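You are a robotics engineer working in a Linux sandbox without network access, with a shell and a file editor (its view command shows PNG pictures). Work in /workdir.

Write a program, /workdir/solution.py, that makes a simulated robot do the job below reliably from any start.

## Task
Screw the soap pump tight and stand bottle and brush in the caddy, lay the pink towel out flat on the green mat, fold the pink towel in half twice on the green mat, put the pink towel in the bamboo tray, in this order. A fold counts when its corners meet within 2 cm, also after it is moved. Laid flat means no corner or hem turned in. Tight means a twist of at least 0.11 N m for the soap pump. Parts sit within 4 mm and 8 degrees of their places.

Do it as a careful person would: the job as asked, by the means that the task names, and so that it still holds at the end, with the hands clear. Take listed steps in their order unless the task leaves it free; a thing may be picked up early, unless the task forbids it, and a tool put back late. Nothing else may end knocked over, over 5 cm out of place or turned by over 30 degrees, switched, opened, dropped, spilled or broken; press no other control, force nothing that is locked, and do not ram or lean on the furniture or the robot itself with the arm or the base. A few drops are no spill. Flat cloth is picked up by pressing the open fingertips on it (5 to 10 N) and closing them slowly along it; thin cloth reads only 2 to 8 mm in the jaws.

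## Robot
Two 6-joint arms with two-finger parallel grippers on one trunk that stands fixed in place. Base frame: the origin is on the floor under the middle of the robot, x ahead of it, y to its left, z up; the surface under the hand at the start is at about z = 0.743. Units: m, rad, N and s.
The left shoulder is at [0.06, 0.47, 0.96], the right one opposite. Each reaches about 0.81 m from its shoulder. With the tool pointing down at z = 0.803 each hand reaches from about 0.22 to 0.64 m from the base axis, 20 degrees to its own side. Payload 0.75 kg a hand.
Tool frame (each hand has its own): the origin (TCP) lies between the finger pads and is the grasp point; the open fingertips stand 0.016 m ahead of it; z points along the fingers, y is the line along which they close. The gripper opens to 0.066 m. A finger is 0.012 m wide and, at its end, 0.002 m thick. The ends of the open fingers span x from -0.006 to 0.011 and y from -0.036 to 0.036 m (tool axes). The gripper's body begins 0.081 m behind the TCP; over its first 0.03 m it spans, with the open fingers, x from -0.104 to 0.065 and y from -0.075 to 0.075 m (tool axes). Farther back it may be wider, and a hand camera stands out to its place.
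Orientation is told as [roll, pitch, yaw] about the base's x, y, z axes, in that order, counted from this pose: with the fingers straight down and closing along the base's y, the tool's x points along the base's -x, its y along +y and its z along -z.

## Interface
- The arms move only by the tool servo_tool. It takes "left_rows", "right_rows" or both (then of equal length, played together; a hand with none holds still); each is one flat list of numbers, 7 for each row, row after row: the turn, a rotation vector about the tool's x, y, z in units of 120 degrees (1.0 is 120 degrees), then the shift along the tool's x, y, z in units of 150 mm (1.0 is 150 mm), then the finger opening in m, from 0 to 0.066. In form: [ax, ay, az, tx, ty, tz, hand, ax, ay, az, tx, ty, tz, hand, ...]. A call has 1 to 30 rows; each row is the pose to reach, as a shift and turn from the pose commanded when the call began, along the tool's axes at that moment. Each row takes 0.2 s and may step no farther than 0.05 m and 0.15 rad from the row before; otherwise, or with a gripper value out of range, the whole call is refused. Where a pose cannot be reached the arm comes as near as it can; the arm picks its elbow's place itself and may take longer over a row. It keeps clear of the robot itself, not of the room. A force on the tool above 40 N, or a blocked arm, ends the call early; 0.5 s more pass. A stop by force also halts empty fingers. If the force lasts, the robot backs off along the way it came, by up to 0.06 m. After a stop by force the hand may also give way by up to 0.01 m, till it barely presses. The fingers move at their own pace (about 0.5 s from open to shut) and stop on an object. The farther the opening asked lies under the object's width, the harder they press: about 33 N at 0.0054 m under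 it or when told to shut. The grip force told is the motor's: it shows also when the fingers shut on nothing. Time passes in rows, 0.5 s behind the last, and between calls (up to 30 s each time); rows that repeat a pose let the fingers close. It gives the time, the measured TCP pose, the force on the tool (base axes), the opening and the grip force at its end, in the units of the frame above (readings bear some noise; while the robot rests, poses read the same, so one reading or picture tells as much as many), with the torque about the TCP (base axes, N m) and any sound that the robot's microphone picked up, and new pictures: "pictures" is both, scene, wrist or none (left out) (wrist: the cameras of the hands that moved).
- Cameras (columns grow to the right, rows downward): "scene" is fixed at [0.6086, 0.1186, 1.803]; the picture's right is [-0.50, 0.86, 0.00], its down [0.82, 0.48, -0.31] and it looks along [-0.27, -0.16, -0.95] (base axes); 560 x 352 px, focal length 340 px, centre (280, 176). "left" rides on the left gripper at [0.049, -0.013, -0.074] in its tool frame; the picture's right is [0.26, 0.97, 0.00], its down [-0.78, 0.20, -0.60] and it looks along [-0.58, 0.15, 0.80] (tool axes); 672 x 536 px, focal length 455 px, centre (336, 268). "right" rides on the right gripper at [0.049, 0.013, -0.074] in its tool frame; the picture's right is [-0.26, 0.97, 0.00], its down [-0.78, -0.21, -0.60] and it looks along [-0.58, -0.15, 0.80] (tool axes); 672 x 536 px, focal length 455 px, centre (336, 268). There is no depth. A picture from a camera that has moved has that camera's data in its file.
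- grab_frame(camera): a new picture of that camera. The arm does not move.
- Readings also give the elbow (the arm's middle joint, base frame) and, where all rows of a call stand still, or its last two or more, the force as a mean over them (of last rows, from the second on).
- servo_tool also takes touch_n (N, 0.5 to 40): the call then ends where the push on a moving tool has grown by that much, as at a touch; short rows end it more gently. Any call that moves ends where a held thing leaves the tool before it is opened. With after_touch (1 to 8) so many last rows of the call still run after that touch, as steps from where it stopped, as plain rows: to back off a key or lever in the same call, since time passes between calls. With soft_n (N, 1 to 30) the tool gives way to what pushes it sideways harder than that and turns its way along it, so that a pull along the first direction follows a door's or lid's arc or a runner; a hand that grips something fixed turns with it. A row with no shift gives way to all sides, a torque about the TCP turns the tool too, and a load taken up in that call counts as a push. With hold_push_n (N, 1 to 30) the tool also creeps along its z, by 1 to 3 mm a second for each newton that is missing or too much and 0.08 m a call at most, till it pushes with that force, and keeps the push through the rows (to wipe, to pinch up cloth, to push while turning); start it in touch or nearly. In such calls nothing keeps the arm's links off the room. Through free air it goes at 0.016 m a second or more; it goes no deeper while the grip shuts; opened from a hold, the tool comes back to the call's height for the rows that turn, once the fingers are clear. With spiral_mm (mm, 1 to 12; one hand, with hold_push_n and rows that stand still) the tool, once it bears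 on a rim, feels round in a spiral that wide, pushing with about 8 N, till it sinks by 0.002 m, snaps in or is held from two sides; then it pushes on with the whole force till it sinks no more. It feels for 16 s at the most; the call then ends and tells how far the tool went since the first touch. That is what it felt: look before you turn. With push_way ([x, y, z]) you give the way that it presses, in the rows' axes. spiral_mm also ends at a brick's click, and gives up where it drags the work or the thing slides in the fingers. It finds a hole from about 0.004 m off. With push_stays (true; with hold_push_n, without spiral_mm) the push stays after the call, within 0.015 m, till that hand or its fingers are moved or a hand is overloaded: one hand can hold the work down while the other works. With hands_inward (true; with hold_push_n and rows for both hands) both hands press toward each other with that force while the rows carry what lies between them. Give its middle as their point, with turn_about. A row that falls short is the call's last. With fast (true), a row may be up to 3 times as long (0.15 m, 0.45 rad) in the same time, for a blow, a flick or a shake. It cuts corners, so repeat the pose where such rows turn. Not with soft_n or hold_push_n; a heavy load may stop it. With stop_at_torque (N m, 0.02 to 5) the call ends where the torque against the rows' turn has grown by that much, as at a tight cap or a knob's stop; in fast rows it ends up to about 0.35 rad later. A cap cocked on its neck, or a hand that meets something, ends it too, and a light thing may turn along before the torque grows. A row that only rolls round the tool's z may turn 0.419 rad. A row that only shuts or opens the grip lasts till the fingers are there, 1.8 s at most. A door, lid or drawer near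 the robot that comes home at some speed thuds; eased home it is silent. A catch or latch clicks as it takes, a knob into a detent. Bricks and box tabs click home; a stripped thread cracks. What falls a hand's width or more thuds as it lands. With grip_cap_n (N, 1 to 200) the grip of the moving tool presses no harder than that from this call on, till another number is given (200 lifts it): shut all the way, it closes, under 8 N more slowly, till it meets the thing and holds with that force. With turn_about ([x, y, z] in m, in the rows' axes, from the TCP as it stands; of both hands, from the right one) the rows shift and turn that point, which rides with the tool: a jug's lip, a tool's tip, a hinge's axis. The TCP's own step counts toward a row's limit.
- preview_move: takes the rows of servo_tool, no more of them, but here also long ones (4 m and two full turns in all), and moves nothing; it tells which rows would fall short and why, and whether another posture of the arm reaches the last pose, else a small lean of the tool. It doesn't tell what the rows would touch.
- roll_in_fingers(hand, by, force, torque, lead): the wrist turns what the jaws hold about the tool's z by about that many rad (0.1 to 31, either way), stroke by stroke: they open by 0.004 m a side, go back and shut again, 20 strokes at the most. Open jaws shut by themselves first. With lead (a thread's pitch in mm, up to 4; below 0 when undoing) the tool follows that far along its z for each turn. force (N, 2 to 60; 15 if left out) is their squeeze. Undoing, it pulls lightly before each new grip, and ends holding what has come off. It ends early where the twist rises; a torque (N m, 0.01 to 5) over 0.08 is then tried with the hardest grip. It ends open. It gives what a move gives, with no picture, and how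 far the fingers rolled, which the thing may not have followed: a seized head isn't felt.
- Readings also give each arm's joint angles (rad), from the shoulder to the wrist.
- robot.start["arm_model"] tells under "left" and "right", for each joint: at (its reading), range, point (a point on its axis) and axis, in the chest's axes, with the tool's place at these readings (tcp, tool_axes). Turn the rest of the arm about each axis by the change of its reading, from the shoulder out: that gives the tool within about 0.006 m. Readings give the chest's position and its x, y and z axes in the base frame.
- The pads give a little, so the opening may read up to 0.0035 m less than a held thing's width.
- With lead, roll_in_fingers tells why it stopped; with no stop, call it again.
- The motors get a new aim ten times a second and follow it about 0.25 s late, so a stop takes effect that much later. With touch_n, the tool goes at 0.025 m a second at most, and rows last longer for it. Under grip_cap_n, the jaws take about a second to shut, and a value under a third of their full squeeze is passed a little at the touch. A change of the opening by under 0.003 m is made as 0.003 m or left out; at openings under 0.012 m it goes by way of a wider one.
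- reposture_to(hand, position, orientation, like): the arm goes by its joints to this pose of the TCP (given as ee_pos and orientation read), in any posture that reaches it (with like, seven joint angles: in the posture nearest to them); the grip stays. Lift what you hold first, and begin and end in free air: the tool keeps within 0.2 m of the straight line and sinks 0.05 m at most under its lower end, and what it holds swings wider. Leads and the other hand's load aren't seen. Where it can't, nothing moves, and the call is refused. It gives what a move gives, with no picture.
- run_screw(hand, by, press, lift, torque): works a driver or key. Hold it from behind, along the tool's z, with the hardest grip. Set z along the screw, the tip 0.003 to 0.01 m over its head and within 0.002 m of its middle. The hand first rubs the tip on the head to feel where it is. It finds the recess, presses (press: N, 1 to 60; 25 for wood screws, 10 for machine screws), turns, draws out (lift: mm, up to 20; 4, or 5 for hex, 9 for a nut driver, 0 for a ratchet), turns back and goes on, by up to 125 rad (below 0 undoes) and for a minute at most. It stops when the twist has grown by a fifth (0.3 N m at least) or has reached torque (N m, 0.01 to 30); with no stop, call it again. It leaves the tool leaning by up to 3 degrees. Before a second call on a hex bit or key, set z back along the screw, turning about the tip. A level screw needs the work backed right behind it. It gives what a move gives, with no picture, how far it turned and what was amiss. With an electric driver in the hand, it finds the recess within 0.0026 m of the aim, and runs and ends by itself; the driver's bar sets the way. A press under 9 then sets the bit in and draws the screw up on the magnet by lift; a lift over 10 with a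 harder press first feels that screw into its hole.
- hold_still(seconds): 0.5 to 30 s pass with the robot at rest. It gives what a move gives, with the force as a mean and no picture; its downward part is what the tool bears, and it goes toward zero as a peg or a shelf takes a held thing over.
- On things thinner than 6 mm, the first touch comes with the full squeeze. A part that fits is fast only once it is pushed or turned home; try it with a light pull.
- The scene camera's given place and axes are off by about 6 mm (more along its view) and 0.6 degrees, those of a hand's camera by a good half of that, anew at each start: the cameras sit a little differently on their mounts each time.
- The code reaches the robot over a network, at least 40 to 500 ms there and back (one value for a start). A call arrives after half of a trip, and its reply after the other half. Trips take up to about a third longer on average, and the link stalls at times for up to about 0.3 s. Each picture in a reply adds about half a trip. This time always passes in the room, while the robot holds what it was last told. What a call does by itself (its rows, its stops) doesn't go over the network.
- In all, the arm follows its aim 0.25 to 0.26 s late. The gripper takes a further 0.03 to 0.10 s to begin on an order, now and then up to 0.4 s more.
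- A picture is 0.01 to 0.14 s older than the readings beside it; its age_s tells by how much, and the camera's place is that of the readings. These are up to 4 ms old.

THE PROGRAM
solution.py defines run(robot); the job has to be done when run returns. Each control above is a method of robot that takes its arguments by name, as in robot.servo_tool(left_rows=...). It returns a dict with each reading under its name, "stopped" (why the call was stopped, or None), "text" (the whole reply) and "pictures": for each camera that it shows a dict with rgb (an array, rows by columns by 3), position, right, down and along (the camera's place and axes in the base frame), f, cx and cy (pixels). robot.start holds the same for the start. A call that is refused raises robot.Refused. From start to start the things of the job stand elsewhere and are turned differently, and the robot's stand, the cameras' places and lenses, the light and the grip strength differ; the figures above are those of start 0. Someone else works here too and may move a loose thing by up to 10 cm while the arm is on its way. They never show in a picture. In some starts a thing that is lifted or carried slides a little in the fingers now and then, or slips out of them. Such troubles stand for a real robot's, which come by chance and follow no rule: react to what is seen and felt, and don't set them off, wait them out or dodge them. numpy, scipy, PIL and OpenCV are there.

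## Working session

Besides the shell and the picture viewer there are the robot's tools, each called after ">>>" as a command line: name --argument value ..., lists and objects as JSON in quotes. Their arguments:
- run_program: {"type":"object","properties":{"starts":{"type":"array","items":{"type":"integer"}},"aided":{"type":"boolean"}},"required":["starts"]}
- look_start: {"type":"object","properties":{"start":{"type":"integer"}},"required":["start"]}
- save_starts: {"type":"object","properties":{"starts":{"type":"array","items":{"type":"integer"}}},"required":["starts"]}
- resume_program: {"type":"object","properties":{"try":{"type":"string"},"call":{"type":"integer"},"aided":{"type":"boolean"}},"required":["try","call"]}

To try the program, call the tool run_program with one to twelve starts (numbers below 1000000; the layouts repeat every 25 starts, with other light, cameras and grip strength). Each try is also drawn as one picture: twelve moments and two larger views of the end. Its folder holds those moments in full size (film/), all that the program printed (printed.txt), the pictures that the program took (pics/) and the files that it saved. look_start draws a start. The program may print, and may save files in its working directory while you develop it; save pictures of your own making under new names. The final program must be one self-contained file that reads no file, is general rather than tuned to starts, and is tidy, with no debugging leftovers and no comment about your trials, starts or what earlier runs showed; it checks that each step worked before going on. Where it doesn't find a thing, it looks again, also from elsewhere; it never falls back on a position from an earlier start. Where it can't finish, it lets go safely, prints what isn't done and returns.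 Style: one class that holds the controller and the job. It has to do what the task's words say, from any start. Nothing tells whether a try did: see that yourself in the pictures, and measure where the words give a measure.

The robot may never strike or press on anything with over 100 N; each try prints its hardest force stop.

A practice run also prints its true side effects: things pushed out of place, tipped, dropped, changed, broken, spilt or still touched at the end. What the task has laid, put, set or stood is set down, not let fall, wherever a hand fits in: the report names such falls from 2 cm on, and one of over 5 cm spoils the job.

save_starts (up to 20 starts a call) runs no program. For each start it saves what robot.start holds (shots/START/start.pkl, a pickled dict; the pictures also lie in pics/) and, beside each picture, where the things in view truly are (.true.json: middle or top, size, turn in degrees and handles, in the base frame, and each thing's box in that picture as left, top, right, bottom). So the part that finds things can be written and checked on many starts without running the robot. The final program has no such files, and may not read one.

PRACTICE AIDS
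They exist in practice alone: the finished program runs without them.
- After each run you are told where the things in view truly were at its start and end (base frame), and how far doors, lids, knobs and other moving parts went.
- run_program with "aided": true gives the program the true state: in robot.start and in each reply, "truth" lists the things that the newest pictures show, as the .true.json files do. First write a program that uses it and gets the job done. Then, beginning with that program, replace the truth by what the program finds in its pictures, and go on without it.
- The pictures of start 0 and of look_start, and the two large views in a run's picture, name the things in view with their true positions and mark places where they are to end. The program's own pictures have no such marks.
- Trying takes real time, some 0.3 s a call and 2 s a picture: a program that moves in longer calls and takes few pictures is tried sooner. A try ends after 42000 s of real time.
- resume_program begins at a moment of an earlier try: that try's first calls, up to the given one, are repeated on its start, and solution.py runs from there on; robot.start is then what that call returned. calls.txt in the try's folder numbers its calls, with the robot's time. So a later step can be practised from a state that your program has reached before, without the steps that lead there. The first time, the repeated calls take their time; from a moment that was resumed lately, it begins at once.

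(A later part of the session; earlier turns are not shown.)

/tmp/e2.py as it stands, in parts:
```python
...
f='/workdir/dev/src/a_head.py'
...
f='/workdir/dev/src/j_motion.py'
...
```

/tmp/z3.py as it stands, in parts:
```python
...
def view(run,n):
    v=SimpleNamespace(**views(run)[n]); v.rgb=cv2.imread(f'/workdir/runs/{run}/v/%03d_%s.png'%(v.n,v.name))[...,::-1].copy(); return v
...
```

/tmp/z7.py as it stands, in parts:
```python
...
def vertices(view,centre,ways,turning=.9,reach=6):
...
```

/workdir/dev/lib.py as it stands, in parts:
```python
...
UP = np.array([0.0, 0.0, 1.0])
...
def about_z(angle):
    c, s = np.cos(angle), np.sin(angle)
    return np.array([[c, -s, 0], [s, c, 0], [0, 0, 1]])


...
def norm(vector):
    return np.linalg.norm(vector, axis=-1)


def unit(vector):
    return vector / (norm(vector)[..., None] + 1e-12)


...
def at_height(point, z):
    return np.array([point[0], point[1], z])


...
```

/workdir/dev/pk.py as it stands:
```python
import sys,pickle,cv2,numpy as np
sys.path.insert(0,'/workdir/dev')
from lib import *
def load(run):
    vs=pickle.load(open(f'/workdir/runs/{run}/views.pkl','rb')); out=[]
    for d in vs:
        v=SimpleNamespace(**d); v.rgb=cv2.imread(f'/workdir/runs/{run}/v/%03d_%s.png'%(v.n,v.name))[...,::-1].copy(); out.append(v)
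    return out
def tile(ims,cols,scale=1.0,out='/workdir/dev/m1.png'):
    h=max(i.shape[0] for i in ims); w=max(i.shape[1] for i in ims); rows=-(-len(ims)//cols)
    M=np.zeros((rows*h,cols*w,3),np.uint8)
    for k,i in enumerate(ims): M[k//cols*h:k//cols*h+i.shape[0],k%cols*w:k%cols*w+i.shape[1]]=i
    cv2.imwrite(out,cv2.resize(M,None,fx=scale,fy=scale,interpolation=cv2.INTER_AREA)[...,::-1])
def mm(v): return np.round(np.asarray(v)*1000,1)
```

View /workdir/dev/m1.png

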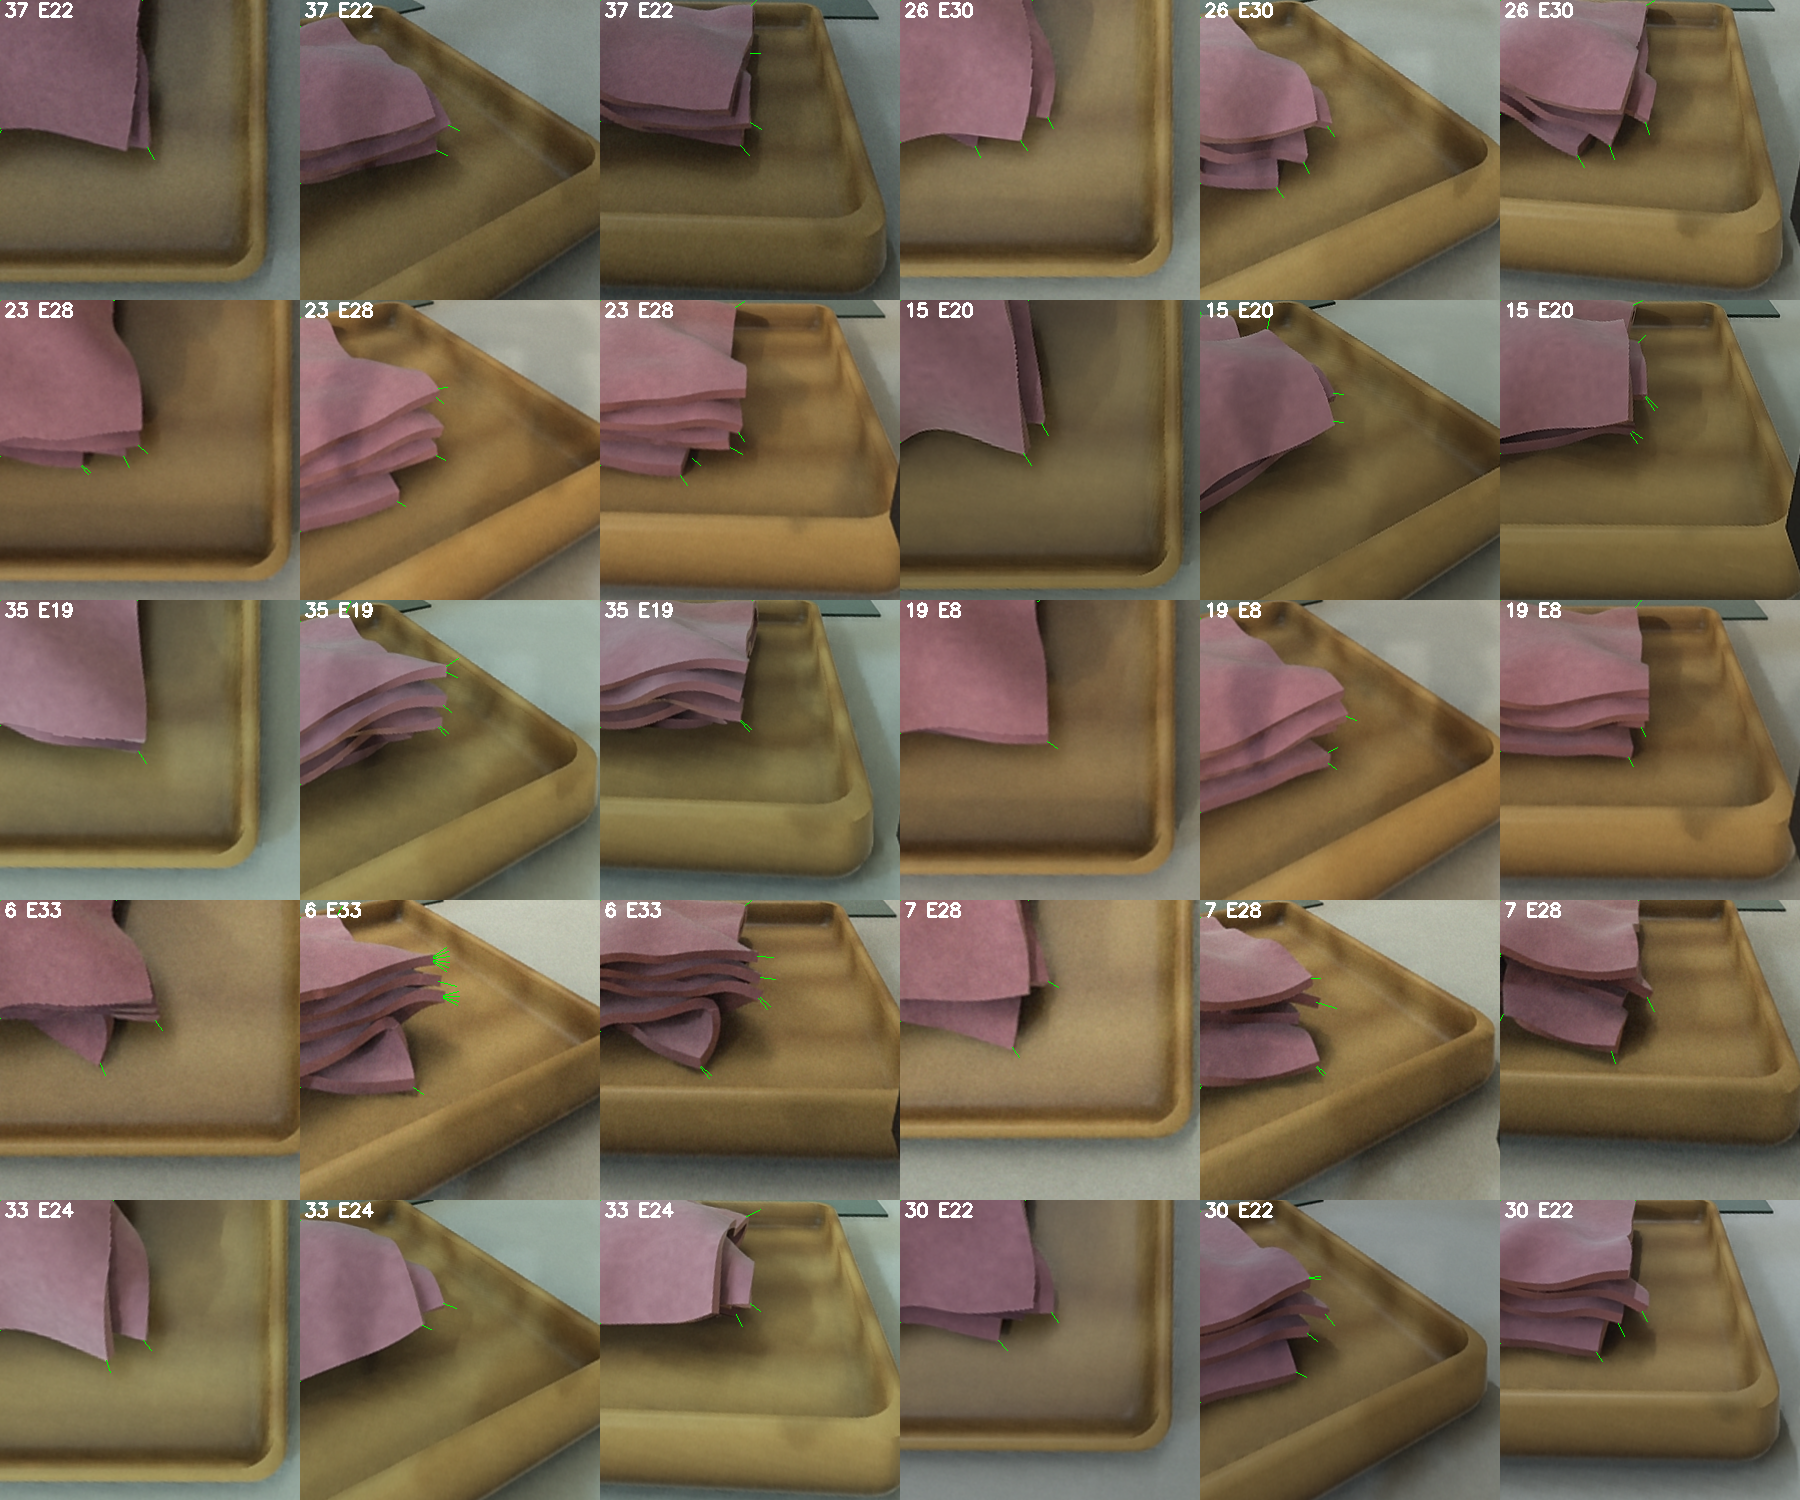

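```bash
cd /workdir/dev && cat > /tmp/z8.py <<'E'
import sys; sys.path.insert(0,'/tmp')
from z7 import *
out=[]
for k,d in sorted(enumerate(rows),key=lambda x:x[1]['E']):
    C=d['C']['moved']; outer=np.array(d['V'][4])/1000; top=np.array(d['V'][3])/1000; F=about_z(d['V'][2]); f=[];H=[]
    for j,n in enumerate(d['V'][0][:3]):
        v=view(d['run'],n)
        if j==0: ways=np.array([F[:,0],-F[:,1]]); c=outer
        else:
            c=at_height(outer,.754); ways=np.array([np.cross(unit(at_height(c-v.position,0)),UP),-UP])
        try: P,N,Bn,m=vertices(v,c,ways)
        except Exception: f.append(99); continue
        keep=(np.abs(P).max(1)<.045)&(N@[.7,.7]>.5); P=P[keep]
        if j==0:
            P=np.r_[P,[ways@(top-c)]]; f.append(1000*norm(P[:,None]-P).max())
        else:
            f.append(1000*np.ptp(P[:,0]) if len(P) else -1)
            r=C-v.position; nrm=np.cross(ways[0],ways[1]); Q=(v.position+r*(((c-v.position)@nrm)/(r@nrm))[:,None]-c)@ways.T
            H.append(np.int32(1000*(Q[:3,1]-Q[3,1])).tolist())
    print('%2d E %3.0f old %4.1f %4.1f cr %.2f | new'%(k,d['E'],*d['V'][5:]),np.round(f,1),H)
E
python3 /tmp/z8.py
```

```text
47 E   6 old  2.1  2.0 cr 0.01 | new [1.2 0. ] [[17, 13, 6]]
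32 E   7 old 10.4  5.0 cr 0.01 | new [9.8 5.5 6.5] [[31, 26, 17], [31, 25, 18]]
19 E   8 old  6.1  3.6 cr 0.04 | new [2.5 7.  5. ] [[27, 12, 9], [23, 11, 9]]
21 E   8 old  2.6  2.0 cr 0.08 | new [1.1 7.5 8. ] [[29, 17, 8], [25, 16, 7]]
13 E   9 old  7.5  8.1 cr 0.02 | new [6.1 2.5 0. ] [[23, 6, 0], [24, 6, 0]]
40 E   9 old 12.4 10.2 cr 0.03 | new [10.4  9.   0. ] [[27, 18, 13], [29, 21, 15]]
20 E   9 old  3.2  5.8 cr 0.13 | new [4.2 6.5 3.5] [[23, 17, 11], [21, 14, 12]]
 9 E  10 old 13.5 11.5 cr 0.00 | new [11.5  3.   0.5] [[19, 15, 3], [22, 15, 6]]
43 E  10 old 15.9 11.5 cr 0.01 | new [11.8  1.5  0. ] [[21, 20, 11], [22, 21, 13]]
27 E  10 old 12.5  8.8 cr 0.02 | new [7.5 8.  0. ] [[20, 6, 1], [19, 6, 4]]
49 E  10 old  8.8  7.6 cr 0.03 | new [6.9 3.  3.5] [[21, 12, 4], [21, 14, 6]]
18 E  10 old  3.6  1.9 cr 0.01 | new [1.2 7.5 7. ] [[13, 8, 1], [11, 6, 1]]
24 E  10 old  4.5  4.3 cr 0.06 | new [2.9 6.  0. ] [[25, 17, 10], [25, 18, 11]]
41 E  10 old 10.5 10.8 cr 0.01 | new [10.9  8.   5.5] [[21, 14, 5], [21, 14, 8]]
25 E  11 old 12.8 11.7 cr 0.01 | new [9.5 0.5 0. ] [[25, 18, 6], [28, 19, 8]]
 5 E  12 old  6.5  7.1 cr 0.02 | new [7.9 2.5 1. ] [[23, 10, 0], [24, 10, 0]]
39 E  12 old  2.8  2.8 cr 0.03 | new [1.8 5.5 0. ] [[10, 8, -1], [9, 8, -1]]
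34 E  13 old  5.4  6.9 cr 0.06 | new [6.1 0.  0.5] [[12, 7, 0], [13, 8, 0]]
22 E  13 old 10.0 11.1 cr 0.01 | new [10.9  8.   0. ] [[25, 13, 0], [27, 14, 0]]
16 E  14 old  6.9  6.5 cr 0.01 | new [6.1 3.5 2. ] [[22, 4, 10], [22, 5, 11]]
50 E  14 old  9.5 17.2 cr 0.03 | new [16.1  3.  10. ] [[17, 12, -2], [16, 11, -1]]
12 E  14 old 15.8 17.0 cr 0.00 | new [14.9  0.   0.5] [[5, 1, -5], [9, 2, -5]]
48 E  14 old 15.6 23.6 cr 0.01 | new [22.8 10. ] [[41, 31, 18]]
36 E  15 old 21.9 16.7 cr 0.01 | new [16.6  0.   6. ] [[20, 16, 8], [20, 18, 13]]
28 E  15 old  9.3 12.5 cr 0.04 | new [11.9  6.   0. ] [[22, 25, 4], [26, 24, 4]]
14 E  15 old 17.5 17.4 cr 0.03 | new [17.6  4.5  8. ] [[40, 30, 19], [41, 32, 22]]
44 E  16 old 19.8 18.0 cr 0.01 | new [17.1 11.5 12.5] [[18, 13, 5], [18, 14, 10]]
 1 E  16 old 17.2 18.6 cr 0.01 | new [17.2 10.  15.5] [[32, 20, 13], [29, 19, 14]]
 2 E  17 old 10.4 16.1 cr 0.00 | new [14.3 10.5 14.5] [[19, 8, 1], [15, 4, 2]]
 0 E  17 old 18.1 19.2 cr 0.01 | new [19.5 11.5  9. ] [[36, 29, 14], [36, 30, 19]]
17 E  17 old 13.8 14.7 cr 0.01 | new [14.5 11.  11.5] [[9, 13, 2], [7, 10, 5]]
 4 E  18 old 20.5 19.7 cr 0.01 | new [17.7  7.   8. ] [[10, 14, -1], [11, 15, 2]]
35 E  19 old  3.9  5.8 cr 0.06 | new [5.  3.  0.5] [[24, 20, 12], [20, 19, 12]]
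38 E  19 old 26.8 24.2 cr 0.03 | new [24.5  0.   3.5] [[39, 28, 6], [43, 29, 9]]
42 E  19 old 16.2 19.0 cr 0.05 | new [20.  9. 19.] [[42, 19, 12], [37, 20, 14]]
29 E  19 old 21.4 21.3 cr 0.00 | new [21.4 10.   1. ] [[34, 27, 13], [35, 28, 13]]
 8 E  19 old 17.7 22.8 cr 0.01 | new [21.6  7.5  6.5] [[12, 7, 0], [12, 9, 2]]
51 E  19 old 19.5 21.6 cr 0.01 | new [21.7  5.5  3.5] [[31, 28, 14], [31, 27, 15]]
46 E  19 old 14.1 10.8 cr 0.04 | new [9.3 0.  3. ] [[11, 15, 3], [12, 16, 6]]
15 E  20 old 10.1 15.3 cr 0.02 | new [13.9  0.   6.5] [[5, -3, -11], [3, -4, -10]]
52 E  21 old 25.2 24.2 cr 0.02 | new [24.5 20.5  3.5] [[38, 34, 21], [40, 36, 25]]
37 E  22 old  8.7  8.5 cr 0.03 | new [7.7 5.  4. ] [[6, 12, 2], [6, 13, 5]]
30 E  22 old 17.1 25.9 cr 0.01 | new [23.7 11.5 18.5] [[34, 17, 11], [30, 16, 13]]
45 E  23 old 22.0 28.0 cr 0.03 | new [28.  3.  5.] [[27, 22, 8], [33, 25, 13]]
33 E  24 old 19.6 18.6 cr 0.00 | new [17.6  8.5  5.5] [[-3, -3, -8], [-1, -2, -3]]
23 E  28 old  9.3 13.7 cr 0.10 | new [29.3 16.5 23.5] [[43, 23, 16], [31, 20, 15]]
 7 E  28 old 23.4 30.7 cr 0.01 | new [30.2  2.5 14.5] [[33, 14, 8], [32, 12, 9]]
26 E  30 old 11.5 16.6 cr 0.01 | new [31.2 20.5 27. ] [[23, 15, 1], [15, 12, 4]]
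 6 E  33 old 22.4 34.3 cr 0.04 | new [34.3 12.  24. ] [[50, 14, 8], [43, 15, 8]]
 3 E 137 old 15.4 23.9 cr 0.01 | new [22.  0.  9.] [[4, 3, -10], [-34, -5, -9]]
10 E 151 old 14.4 14.1 cr 0.03 | new [14.3  0.   0. ] [[16, 17, 17], [-13, 19, 19]]
11 E 198 old  2.8  3.9 cr 0.01 | new [3.6 0.  0. ] [[180, -5, -12], [4, -7, -12]]
31 E 348 old  5.9  5.7 cr 0.18 | new [3.3 5.  1.5] [[-88, -97, -123], [-2, -9, -54]]
```

```bash
cd /workdir && cat /tmp/w1.py; for s in 713 797 800; do ls runs/037_start$s/pics | grep png | tail -5 | tr '\n' ' '; echo; done; python3 - <<'E'
import sys,glob; sys.path.insert(0,'/workdir/dev')
from pk import *
ims=[]
for s in (713,797,800):
    f=sorted(glob.glob(f'/workdir/runs/037_start{s}/pics/*right.png'))[-1]; im=cv2.imread(f)[...,::-1]
    ims.append(cv2.resize(im[168:368,236:436],None,fx=3,fy=3,interpolation=cv2.INTER_CUBIC))
for s in (713,797,800):
    f=sorted(glob.glob(f'/workdir/runs/037_start{s}/pics/*right.png'))[-2]; im=cv2.imread(f)[...,::-1]
    ims.append(cv2.resize(im,(600,480)))
tile(ims,3)
E
```

```text
import sys,glob; sys.path.insert(0,'/workdir/dev')
from pk import *
run=sys.argv[1]; ims=[]
for n in sys.argv[2].split(','):
    for p in sorted(glob.glob(f'/workdir/runs/{run}/pics/%03d_*.png'%int(n))):
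        im=cv2.imread(p)[...,::-1].copy()
        if 'scene' in p: im=cv2.resize(im,None,fx=1.2,fy=1.2)
        cv2.putText(im,p.split('/')[-1][:-4],(5,25),0,.8,(255,255,0),2); ims.append(im)
tile(ims,int(sys.argv[3]),float(sys.argv[4]))
384_scene.png 391_right.png 399_right.png 401_scene.png 402_scene.png 
597_scene.png 604_right.png 611_right.png 613_scene.png 614_scene.png 
367_scene.png 374_right.png 382_right.png 384_scene.png 385_scene.png 
```

View /workdir/dev/m1.png

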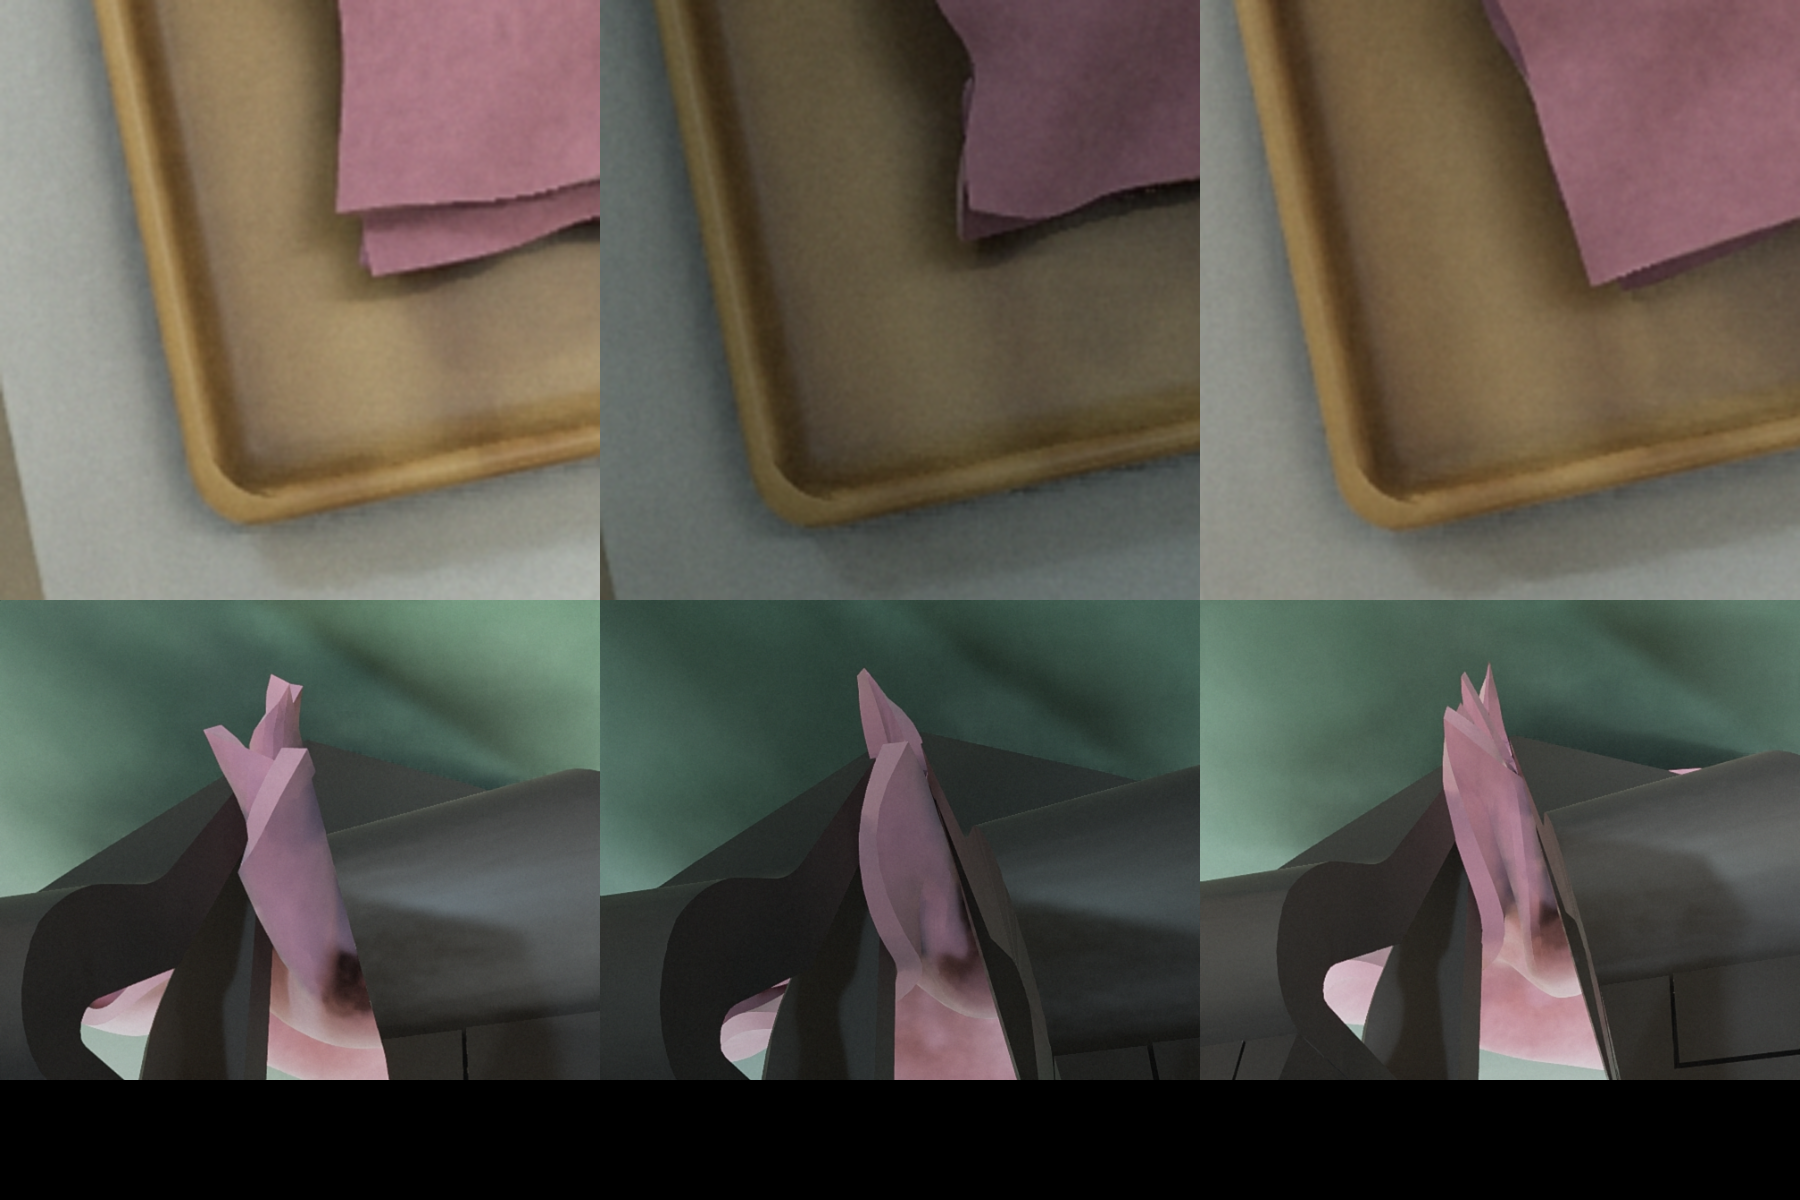

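```bash
cd /workdir && awk -F'[][]' '$2+0>560 && $2+0<1120' runs/038_start909/log.txt | cut -c1-230 | head -150; sed -n 236,300p dev/src/p_towel.py
```

```text
[568.2] VIEWS [[131, 134, 135, 136], [368.3, -397.5, 746.0], np.float64(-0.004045357898190716), [441.1, -438.8, 746.0], [463.1, -438.9, 746.0], 22.0, 28.0, 0.0325]
[575.0] sheet [ 348.5 -387.6  743. ] [219.2 165. ] area 0.242 [1.7  1.81 1.29 1.86] [np.False_, np.False_] False
[575.0] TOWEL [[467, -440, 764], [459, -444, 774], [461, -448, 788], [444, -439, 797]] 0.23 0.803 tips [[268, 586, 1062], [272, -585, 1060]] [65.6, 66.0]
[575.0] OPT [1, 0.039, 0.016, 0.012, 0.4]
[575.0] inward [np.float64(2.432135111242443), np.float64(2.352149132294154)]
[575.0] @before [[[467.0, -440.0, 764.0], [459.0, -444.0, 774.0], [461.0, -448.0, 788.0], [444.0, -439.0, 797.0]], {'left': [268.6, 586.6, 1062.4], 'right': [272.7, -585.1, 1060.7]}, {'left': 65.6, 'right': 66.0}]
[581.1] press [-0.8] rise [-3.3] [[-0.7, 0.5, 2.4]]
[586.4] drift [[3.1, 0.9, 2.9]]
[586.4] @shut [[[459.0, -436.0, 766.0], [449.0, -434.0, 769.0], [450.0, -439.0, 788.0], [440.0, -426.0, 796.0]], {'left': [269.1, 587.1, 1063.1], 'right': [436.6, -412.6, 748.9]}, {'left': 65.6, 'right': 8.8}]
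[587.8] width [8.8]
[587.8] @lifted [[[451.0, -432.0, 790.0], [442.0, -429.0, 793.0], [443.0, -434.0, 812.0], [433.0, -421.0, 820.0]], {'left': [269.1, 587.2, 1063.1], 'right': [429.4, -408.4, 772.9]}, {'left': 65.6, 'right': 8.8}]
[587.8] gripview 142 92981
[587.8] RETRY RuntimeError('the lowest layer stayed') ['put_towel_away', 'stow', 'transfer']
[587.8] TOWEL [[451, -432, 790], [442, -429, 793], [443, -434, 812], [433, -421, 820]] 0.2 0.838 tips [[269, 587, 1063], [429, -408, 772]] [65.6, 8.8]
[606.2] sheet [358.2 -65.  743. ] [154.2 168.8] area 0.169 [1.89 1.91 2.11 2.16] [np.False_, np.False_] False
[606.2] TOWEL [[405, -128, 782], [375, -132, 784], [379, -138, 800], [363, -129, 808]] 0.16 0.823 tips [[268, 584, 1061], [270, -582, 1061]] [65.6, 66.0]
[610.2] heap 0 [422.3  -2.7   0. ]
[614.9] press [-5.4] rise [-6.] [[0.4, 0.5, 0.6]]
[615.8] press [-0.5] rise [-11.4] [[0.4, 0.8, 5.5]]
[624.9] drift [[1.2, 4.7, -6.0]]
[624.9] @shut [[[416.0, -123.0, 765.0], [395.0, -127.0, 769.0], [408.0, -130.0, 782.0], [396.0, -124.0, 796.0]], {'left': [268.9, 584.5, 1063.5], 'right': [423.5, 1.9, 743.7]}, {'left': 65.6, 'right': 5.1}]
[626.7] width [0.3]
[626.7] @lifted [[[416.0, -126.0, 763.0], [396.0, -130.0, 765.0], [408.0, -135.0, 778.0], [395.0, -130.0, 792.0]], {'left': [268.9, 584.5, 1063.6], 'right': [423.8, -5.7, 770.7]}, {'left': 65.6, 'right': 0.3}]
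[632.8] RETRY RuntimeError('the towel slipped from the fingers') ['put_towel_away', 'spread_towel', 'shake_out', 'take_diagonal', 'take_lowest_corner', 'carry_cloth']
[632.8] TOWEL [[404, -144, 1288], [410, -147, 1299], [415, -147, 1320], [399, -158, 1334]] 0.09 1.455 tips [[268, 584, 1063], [382, -104, 1451]] [65.6, 0.0]
[651.4] sheet [334.8 -94.5 743. ] [175.6 168.1] area 0.184 [1.78 1.59 1.87 1.93] [np.False_, np.False_] False
[651.4] TOWEL [[390, -127, 746], [377, -165, 746], [338, -193, 756], [329, -194, 765]] 0.18 0.833 tips [[269, 585, 1061], [270, -582, 1061]] [65.6, 66.0]
[655.0] heap 0 [337.3   0.    0. ]
[659.6] press [3.] rise [-5.5] [[-0.1, 0.9, 8.5]]
[663.0] drift [[-4.9, 3.4, 3.8]]
[663.0] @shut [[[390.0, -128.0, 746.0], [373.0, -168.0, 746.0], [336.0, -188.0, 763.0], [328.0, -187.0, 771.0]], {'left': [268.9, 585.2, 1061.3], 'right': [332.3, 3.4, 752.8]}, {'left': 65.6, 'right': 28.6}]
[665.2] width [10.5]
[665.2] @lifted [[[391.0, -127.0, 746.0], [372.0, -168.0, 746.0], [334.0, -186.0, 757.0], [325.0, -185.0, 764.0]], {'left': [268.9, 585.2, 1061.3], 'right': [340.9, 2.6, 793.9]}, {'left': 65.6, 'right': 10.5}]
[684.4] tip [ 348.4 -109.3 1085.6] [-4.2 -6.6  2.5]
[684.4] TOWEL [[366, -137, 1093], [342, -138, 1093], [345, -115, 1111], [311, -121, 1117]] 0.12 1.319 tips [[320, -52, 1067], [380, -98, 1299]] [65.6, 9.9]
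[689.7] length 216 width 2.7
[689.7] TOWEL [[376, -129, 1093], [358, -142, 1096], [347, -114, 1112], [336, -107, 1132]] 0.12 1.319 tips [[352, -130, 1113], [380, -98, 1299]] [2.7, 9.9]
[710.1] tip [ 374.    38.5 1128.2] [-3.1  6.2  2.5]
[710.1] TOWEL [[419, 101, 1186], [388, 99, 1434], [371, 114, 1456], [331, 123, 1215]] 0.11 1.475 tips [[379, 100, 1453], [347, -16, 1109]] [2.7, 66.0]
[719.2] length 327 width 6.1
[719.2] TOWEL [[423, 102, 1187], [388, 99, 1434], [371, 114, 1457], [340, 110, 1210]] 0.11 1.476 tips [[379, 100, 1453], [376, 60, 1156]] [2.7, 6.1]
[745.3] tip [ 395.5 -115.8  975.1] [ 4.9 -1.7  2.5]
[745.3] TOWEL [[374, -56, 1135], [433, -58, 997], [397, -115, 971], [444, -49, 1158]] 0.1 1.321 tips [[367, -60, 950], [378, -98, 1293]] [65.6, 6.1]
[751.2] length 325 width 3.1
[751.2] TOWEL [[380, -54, 1134], [407, -72, 1037], [400, -120, 976], [447, -53, 1157]] 0.1 1.321 tips [[409, -133, 1008], [378, -98, 1293]] [3.1, 6.1]
[774.1] tip [ 383.   113.9 1034.6] [4.4 2.1 2.5]
[774.1] TOWEL [[383, 109, 1030], [377, 128, 1153], [372, 116, 1422], [335, 167, 1263]] 0.08 1.488 tips [[379, 99, 1452], [354, 62, 1012]] [3.1, 66.0]
[783.8] length 415 width 1.7
[783.8] TOWEL [[366, 89, 1041], [369, 124, 1152], [373, 115, 1423], [335, 164, 1263]] 0.09 1.489 tips [[379, 99, 1452], [397, 130, 1098]] [3.1, 1.7]
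[804.2] tip [ 423.8  -67.4 1079.7] [ 3.4 -2.5  2.5]
[804.2] TOWEL [[342, -143, 1403], [321, -156, 1330], [425, -65, 1077], [301, -131, 1215]] 0.11 1.497 tips [[391, -15, 1055], [379, -99, 1455]] [66.0, 1.7]
[809.5] length 374 width 2.7
[809.5] TOWEL [[342, -143, 1403], [322, -159, 1331], [424, -66, 1078], [300, -107, 1214]] 0.12 1.497 tips [[434, -86, 1104], [379, -99, 1455]] [2.7, 1.7]
[830.0] tip [ 443.    63.3 1005.6] [-4.6  8.   2.5]
[830.0] TOWEL [[445, 63, 1003], [349, 98, 1116], [364, 121, 1444], [396, 119, 1232]] 0.1 1.482 tips [[376, 99, 1454], [411, 14, 985]] [2.7, 66.0]
[835.5] length 450 width 4.8
[835.5] TOWEL [[447, 82, 1007], [349, 108, 1117], [365, 121, 1444], [396, 119, 1232]] 0.09 1.482 tips [[377, 99, 1454], [445, 87, 1035]] [2.7, 4.8]
[843.0] TOWEL [[194, -298, 1016], [212, -142, 830], [206, 215, 1033], [271, 43, 815]] 0.26 1.04 tips [[207, 204, 1007], [207, -275, 1011]] [2.7, 4.8]
[847.1] TOWEL [[492, -302, 772], [310, -150, 757], [498, 216, 785], [309, 43, 746]] 0.56 0.791 tips [[498, 208, 758], [506, -278, 762]] [2.7, 4.8]
[853.9] flap right [ 310.7 -148.7    0. ] [ 0.9528  0.3036 -0.    ]
[857.9] press [-0.1] rise [-3.4] [[-0.1, 0.3, 3.3]]
[861.1] drift [[-1.0, -1.0, -2.6]]
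[861.1] @shut [[[532.0, -305.0, 745.0], [357.0, -134.0, 744.0], [499.0, 216.0, 785.0], [310.0, 43.0, 746.0]], {'left': [500.9, 208.4, 758.4], 'right': [358.2, -134.2, 745.9]}, {'left': 2.7, 'right': 4.4}]
[862.6] width [4.1]
[862.6] @lifted [[[532.0, -305.0, 745.0], [382.0, -129.0, 765.0], [499.0, 216.0, 784.0], [310.0, 44.0, 746.0]], {'left': [501.1, 208.5, 758.2], 'right': [386.0, -126.8, 773.7]}, {'left': 2.7, 'right': 4.1}]
[867.1] TOWEL [[591, -260, 793], [599, -217, 1027], [590, 184, 1058], [635, 149, 799]] 0.13 1.074 tips [[602, 170, 1039], [601, -215, 1039]] [2.7, 4.1]
[871.8] TOWEL [[510, -263, 746], [265, -219, 753], [265, 177, 792], [526, 172, 754]] 0.9 0.799 tips [[269, 165, 766], [273, -217, 761]] [2.7, 4.4]
[880.3] sheet [382.8 -46.1 743. ] [302.5 437.4] area 0.997 [1.82 1.6  1.78 1.77] [True, True] True
[880.3] TOWEL [[520, -267, 746], [228, -245, 747], [236, 171, 747], [527, 171, 754]] 0.98 0.756 tips [[270, 585, 1062], [268, -584, 1063]] [40.5, 39.8]
[880.3] FLAT 0.98 -1
[880.3] order [1, 0, 3, 2]
[880.3] @flat [[[520.0, -267.0, 746.0], [228.0, -245.0, 747.0], [236.0, 171.0, 747.0], [527.0, 171.0, 754.0]], {'left': [270.1, 585.2, 1062.5], 'right': [268.9, -584.0, 1063.9]}, {'left': 40.5, 'right': 39.8}]
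[880.3] state flat3 time 880.3
[889.5] press [-1.4 -2.4] rise [-5.6 -4.5] [[-1.5, 0.3, 4.2], [0.8, -3.5, 2.1]]
[890.4] press [-0.2 -0.3] rise [-7.  -6.8] [[-1.2, 0.3, 5.4], [1.8, -3.2, 4.1]]
[893.5] drift [[4.4, -2.7, 0.3], [5.3, -1.0, -2.2]]
[893.5] @shut [[[475.0, -259.0, 748.0], [235.0, -253.0, 749.0], [245.0, 177.0, 746.0], [490.0, 166.0, 757.0]], {'left': [482.3, 144.6, 748.8], 'right': [472.9, -245.7, 746.3]}, {'left': 5.4, 'right': 7.5}]
[895.0] width [5.4, 7.5]
[895.0] @lifted [[[442.0, -257.0, 774.0], [235.0, -253.0, 749.0], [245.0, 177.0, 746.0], [459.0, 167.0, 787.0]], {'left': [451.6, 144.8, 778.4], 'right': [440.3, -244.3, 773.2]}, {'left': 5.4, 'right': 7.5}]
[895.0] TOWEL [[442, -257, 774], [235, -253, 749], [245, 177, 746], [459, 167, 787]] 0.78 0.802 tips [[451, 144, 778], [440, -244, 773]] [5.4, 7.5]
[905.7] gap left 202 [[239.5, 172.2, 752.0], [239.3, 178.2, 752.0], [236.8, 178.1, 752.0], [0.3, 6.0], [2.8, 5.9], 6.0]
[905.7] @check [[[227.0, -251.0, 758.0], [234.0, -253.0, 750.0], [245.0, 177.0, 746.0], [243.0, 173.0, 760.0]], {'left': [222.7, 173.9, 944.9], 'right': [218.6, -254.7, 949.7]}, {'left': 66.0, 'right': 66.0}]
[905.7] gap right 203 [[227.1, -250.7, 752.0], [225.6, -255.2, 752.0], [230.5, -256.8, 752.0], [1.5, 4.6], [-3.5, 6.1], 5.7]
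[905.7] @check [[[227.0, -251.0, 758.0], [234.0, -253.0, 750.0], [245.0, 177.0, 746.0], [243.0, 173.0, 760.0]], {'left': [222.7, 173.9, 944.9], 'right': [218.6, -254.7, 949.7]}, {'left': 66.0, 'right': 66.0}]
[905.7] FOLD1 [[-2, -4, 14], [-7, 2, 8]]
[905.7] state fold1_3 time 905.7
[914.8] press [-1.2] rise [-3.3] [[-0.2, -1.8, 2.1]]
[915.7] press [-0.] rise [-4.4] [[-0.0, -1.9, 3.2]]
[918.8] drift [[-1.1, 2.2, -5.4]]
[918.8] @shut [[[227.0, -251.0, 758.0], [234.0, -253.0, 750.0], [259.0, 165.0, 752.0], [256.0, 159.0, 773.0]], {'left': [291.6, 128.5, 749.1], 'right': [270.4, -586.6, 1064.6]}, {'left': 9.9, 'right': 66.0}]
[920.3] width [8.8]
[920.3] @lifted [[[227.0, -251.0, 758.0], [234.0, -253.0, 750.0], [254.0, 131.0, 781.0], [251.0, 126.0, 800.0]], {'left': [290.0, 97.4, 778.7], 'right': [270.4, -586.6, 1064.8]}, {'left': 8.8, 'right': 66.0}]
[924.0] base [220.3 -63.7 743. ] [153.5 127.3]
[924.0] @apex [[[224.0, -58.0, 758.0], [231.0, -60.0, 750.0], [252.0, 203.0, 945.0], [250.0, 198.0, 964.0]], {'left': [291.5, 175.6, 941.1], 'right': [270.5, -586.8, 1064.9]}, {'left': 9.2, 'right': 66.0}]
[942.8] gap right 211 [[224.3, -56.7, 761.0], [221.0, -71.7, 761.0], [220.3, -63.7, 761.0], [15.0, 3.3], [7.0, 4.0], 15.4]
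[942.8] @check [[[223.0, -58.0, 752.0], [230.0, -61.0, 747.0], [226.0, -53.0, 770.0], [226.0, -68.0, 762.0]], {'left': [268.2, 585.8, 1059.2], 'right': [201.4, -63.3, 949.6]}, {'left': 39.4, 'right': 66.0}]
[942.8] FOLD2 15.0 [[0, 0, 0], [-7, 3, 5], [-4, -7, 15], [-4, 8, 23]]
[942.8] state fold2_3 time 942.8
[948.1] sheet [298.2  41.4 743. ] [155.4 230.2] area 0.268 [1.68 1.68 1.79 1.72] [np.False_, np.False_] False
[948.1] TOWEL [[223, -58, 752], [230, -61, 747], [226, -53, 770], [226, -68, 762]] 0.26 0.781 tips [[267, 587, 1059], [271, -584, 1062]] [39.4, 66.0]
[948.1]   see tray [367.8, -397.0, 740.0] tilt 0 err [-2.2, -2.0, 0.0] q 0.00 
[948.1] OPT [0, 0.039, 0.016, 0.012, 1.0]
[948.1] inward [np.float64(0.7597627079024001), np.float64(2.350943761439276)]
[948.1] @before [[[223.0, -58.0, 752.0], [230.0, -61.0, 747.0], [226.0, -53.0, 770.0], [226.0, -68.0, 762.0]], {'left': [267.1, 587.3, 1059.5], 'right': [271.0, -584.3, 1062.2]}, {'left': 39.4, 'right': 66.0}]
[957.4] press [-0.2] rise [-3.7] [[-1.6, 0.0, 3.5]]
[961.7] drift [[-1.5, 3.1, -0.1]]
[961.7] @shut [[[232.0, -47.0, 766.0], [234.0, -50.0, 757.0], [239.0, -43.0, 780.0], [244.0, -54.0, 772.0]], {'left': [266.8, 586.9, 1060.5], 'right': [247.8, -41.7, 744.3]}, {'left': 39.4, 'right': 8.8}]
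[963.0] width [8.5]
[963.0] @lifted [[[240.0, -42.0, 793.0], [242.0, -45.0, 783.0], [247.0, -39.0, 807.0], [252.0, -49.0, 799.0]], {'left': [266.8, 586.9, 1060.6], 'right': [255.6, -36.8, 771.2]}, {'left': 39.4, 'right': 8.5}]
[963.0] gripview 220 6119
[966.4] @hanging [[[262.0, -4.0, 1043.0], [264.0, -4.0, 1032.0], [268.0, -4.0, 1057.0], [273.0, -12.0, 1046.0]], {'left': [266.5, 587.0, 1060.8], 'right': [278.7, 7.0, 1023.0]}, {'left': 39.4, 'right': 8.2}]
[966.4] hangview 222
[971.4] leftview 223
[984.9] @over [[[452.0, -457.0, 785.0], [452.0, -456.0, 777.0], [444.0, -448.0, 803.0], [454.0, -448.0, 790.0]], {'left': [270.1, 585.9, 1060.5], 'right': [443.1, -439.3, 764.5]}, {'left': 65.6, 'right': 7.1}]
[993.6] @moved [[[460.0, -453.0, 764.0], [464.0, -434.0, 757.0], [455.0, -449.0, 778.0], [464.0, -448.0, 771.0]], {'left': [270.3, 586.2, 1060.8], 'right': [459.4, -466.9, 948.8]}, {'left': 65.6, 'right': 65.6}]
[993.6] TRAY 19.4 [[0, 0, 0], [-4, -19, 7], [0, -14, 14], [-9, -15, 21]]
[1003.5] VIEWS [[225, 228, 229, 230], [367.8, -397.0, 746.0], np.float64(-0.0052507287530687554), [455.5, -443.9, 746.0], [469.0, -448.1, 746.0], 14.1, 10.8, 0.03609375]
[1010.5] sheet [ 356. -381.  743.] [220.2 161.6] area 0.259 [1.76 1.68 1.61 1.76] [np.False_, np.False_] False
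[1010.5] TOWEL [[460, -453, 764], [464, -434, 757], [455, -449, 778], [464, -448, 771]] 0.24 0.785 tips [[269, 586, 1061], [272, -585, 1060]] [65.6, 65.6]
[1010.5] OPT [1, 0.039, 0.016, 0, 0.4]
[1010.5] inward [np.float64(2.356194490192345), np.float64(2.350943761439276)]
[1010.5] @before [[[460.0, -453.0, 764.0], [464.0, -434.0, 757.0], [455.0, -449.0, 778.0], [464.0, -448.0, 771.0]], {'left': [269.7, 586.1, 1061.9], 'right': [272.5, -585.6, 1060.0]}, {'left': 65.6, 'right': 65.6}]
[1016.5] press [-0.7] rise [-3.3] [[3.2, -0.1, 2.5]]
[1022.0] drift [[3.0, 0.5, 1.9]]
[1022.0] @shut [[[457.0, -446.0, 777.0], [458.0, -437.0, 760.0], [454.0, -440.0, 793.0], [462.0, -438.0, 780.0]], {'left': [269.5, 586.0, 1063.2], 'right': [444.4, -420.1, 747.9]}, {'left': 65.6, 'right': 9.2}]
[1023.4] width [9.2]
[1023.4] @lifted [[[450.0, -443.0, 801.0], [450.0, -434.0, 784.0], [447.0, -436.0, 818.0], [454.0, -435.0, 804.0]], {'left': [269.5, 586.0, 1063.3], 'right': [436.7, -417.5, 771.5]}, {'left': 65.6, 'right': 9.2}]
[1023.4] gripview 236 87099
[1023.4] RETRY RuntimeError('the lowest layer stayed') ['put_towel_away', 'stow', 'transfer']
[1023.4] TOWEL [[450, -443, 801], [450, -434, 784], [446, -436, 818], [454, -435, 804]] 0.21 0.823 tips [[269, 586, 1063], [436, -417, 771]] [65.6, 9.2]
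[1041.9] sheet [361.3 -58.8 743. ] [152.3 152. ] area 0.143 [1.88 1.92 2.4  1.98] [np.False_, np.False_] False
[1041.9] TOWEL [[348, -127, 815], [349, -122, 798], [342, -120, 831], [352, -122, 826]] 0.14 0.831 tips [[269, 584, 1062], [270, -582, 1059]] [65.6, 65.6]
[1045.9] heap 0 [ 344. -122.    0.]
[1050.2] press [4.2] rise [-3.7] [[1.7, 2.5, 8.0]]
[1054.9] drift [[-2.4, 4.7, 2.9]]
[1054.9] @shut [[[346.0, -118.0, 779.0], [350.0, -111.0, 776.0], [340.0, -116.0, 778.0], [342.0, -120.0, 789.0]], {'left': [268.7, 584.5, 1062.3], 'right': [341.6, -117.3, 751.9]}, {'left': 65.6, 'right': 8.2}]
[1056.2] width [7.8]
[1056.2] @lifted [[[351.0, -125.0, 808.0], [354.0, -119.0, 804.0], [345.0, -124.0, 806.0], [347.0, -127.0, 818.0]], {'left': [268.7, 584.5, 1062.3], 'right': [345.9, -125.3, 780.1]}, {'left': 65.6, 'right': 7.8}]
[1069.6] RETRY RuntimeError('the towel slipped from the fingers') ['put_towel_away', 'spread_towel', 'shake_out', 'take_diagonal', 'take_lowest_corner', 'lowest_ray']
[1069.6] TOWEL [[370, -114, 1322], [375, -104, 1323], [364, -113, 1323], [361, -119, 1331]] 0.1 1.369 tips [[394, 182, 992], [379, -99, 1300]] [65.6, 6.8]
[1091.7] sheet [459.9 -64.1 743. ] [203.5 151.9] area 0.202 [1.78 1.83 2.16 1.98] [np.False_, np.False_] False
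[1091.7] TOWEL [[554, -64, 750], [544, -51, 751], [554, -79, 758], [561, -62, 756]] 0.19 0.806 tips [[268, 584, 1061], [270, -585, 1059]] [65.6, 65.6]
[1096.1] heap 0 [530.6   1.4   0. ]
[1101.0] press [-1.2] rise [-6.] [[1.5, 1.0, 4.8]]
[1106.5] drift [[-3.1, 6.9, -2.0]]
[1106.5] @shut [[[544.0, -41.0, 748.0], [532.0, -48.0, 750.0], [554.0, -46.0, 760.0], [549.0, -34.0, 753.0]], {'left': [267.7, 584.2, 1061.3], 'right': [527.5, 8.3, 749.3]}, {'left': 65.6, 'right': 8.2}]
[1108.0] width [6.8]
[1108.0] @lifted [[[539.0, -51.0, 765.0], [530.0, -57.0, 769.0], [551.0, -58.0, 778.0], [544.0, -46.0, 769.0]], {'left': [267.7, 584.2, 1061.4], 'right': [531.9, -1.0, 777.4]}, {'left': 65.6, 'right': 6.8}]
                place = point, self.outward(hand, point) + np.pi / 2, 0.4, min(TOWEL.prod() / sheet.area, 4)
            self.say("heap", attempt, mm(place[0]))
            try:
                grip = self.top_grip(hand, *place)
            except RuntimeError:
                continue
            if self.pinch({hand: grip}):
                return hand
        raise RuntimeError("the towel could not be picked up")

    def take_lowest_corner(self, holder, taker, bite):
        """Lifts the towel clear by one hand, and the other takes its lowest corner from below. Returns how far down that hung."""
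        side = SIDE[holder]
        below = np.array([0.38, 0.1 * side, 0.99])
        self.carry_cloth({holder: [at_height(below, 1.08), at_height(below, 1.45)]}, step=0.045)
        for aside in (0.0, -0.5, 0.4):
            view = self.watch(taker, below, 0.38, 1.5, 1.65 * side)
            if pink_mask(view).sum() < 4000:
                self.carry_cloth({holder: [at_height(below, 1.3)]})
                view = self.look(taker)
            first, plumb = lowest_ray(view), (self.fingertip(holder), UP)
            tip = meeting_point([first, plumb], [1, 0.01])
            axes = tool_axes(self.outward(taker, tip) + aside * side, np.pi / 2)
            self.swing(taker, tip - 0.03 * UP - 0.16 * axes[:, 2], axes)
            tip = meeting_point([first, plumb, lowest_ray(self.look(taker))], [1, 0.01, 3])
            self.move(taker, tip - 0.015 * UP - 0.075 * axes[:, 2], step=0.025)
            view = self.look(taker)
            tip = meeting_point([first, plumb, lowest_ray(view)], [1, 0.01, 3])
            aim = hanging_middle(view, tip, axes[:, 2], bite) + 0.004 * axes[:, 2] - PAD_X * axes[:, 0]
            self.say("tip", mm(tip), mm(aim - tip)); self.tw()
            path = self.line(taker, aim - 0.015 * UP, step=0.025)
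            self.follow({taker: path + path[-1:] + self.line(taker, aim + bite * UP, step=0.014, start=path[-1])})
            self.set_fingers(taker, 0.0, 4, grip_cap_n=200)
            self.say("length", int(1000 * norm(tip - plumb[0])), "width", mm(self.width(taker))); self.tw()
            if self.width(taker) > 0.001:
                return norm(tip - plumb[0])
            self.move(taker, tip - 0.13 * axes[:, 2], opening=OPEN)
        raise RuntimeError("the towel's corner could not be taken")

    def take_diagonal(self, sheet):
        """Passes the towel from hand to hand until they hold opposite corners. Returns the span that makes it taut."""
        holder, span = self.grab_heap(sheet), 0.465
        for enough, bite in ((0.49, 0.024), (0.455, 0.024), (0.45, 0.024), (1.0, 0.06), (1.0, 0.024), (0.45, 0.024), (0.43, 0.024)):
            taker, side = HANDS[holder == "left"], SIDE[holder]
            length = self.take_lowest_corner(holder, taker, bite)
            if length > 0.37:
                self.carry_cloth({holder: [self.fingertip(holder) + [0, 0.04 * side, -0.09]]})
            else:
                self.carry_cloth({holder: [self.fingertip(taker) + length * np.array([0, 0.65 * side, 0.5])]})
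                self.set_fingers(holder, OPEN)
            stopped = self.turn_down({hand: np.array([0.36, 0.15 * SIDE[hand], 1.1]) for hand in HANDS})
            if stopped or not self.holds_cloth(taker):
                raise RuntimeError("the towel slipped from the fingers")
            if length > enough and self.holds_cloth(holder):
                return span
            self.set_fingers(holder, OPEN)
            holder, span = taker, 0.487
        raise RuntimeError("the towel's corners were not found")

    def lay_out(self, side, span, height, drop, axes=None):
        """Lays the towel on the mat by the corners of a long edge, which ends on the near (-1) or far (1) side."""
        ahead = np.clip(0.4 - self.mat[0], -0.02, 0.02) + side * (drop - TOWEL[0] / 2)
        self.lay_down({hand: self.on_mat(ahead, SIDE[hand] * span / 2 - 0.019, height) for hand in HANDS},
                      side * level(self.mat[2]), drop, axes)
        self.release_cloth({hand: np.array([side, 0.5 * SIDE[hand], 0]) for hand in HANDS}, 0.04, 0.02)
```

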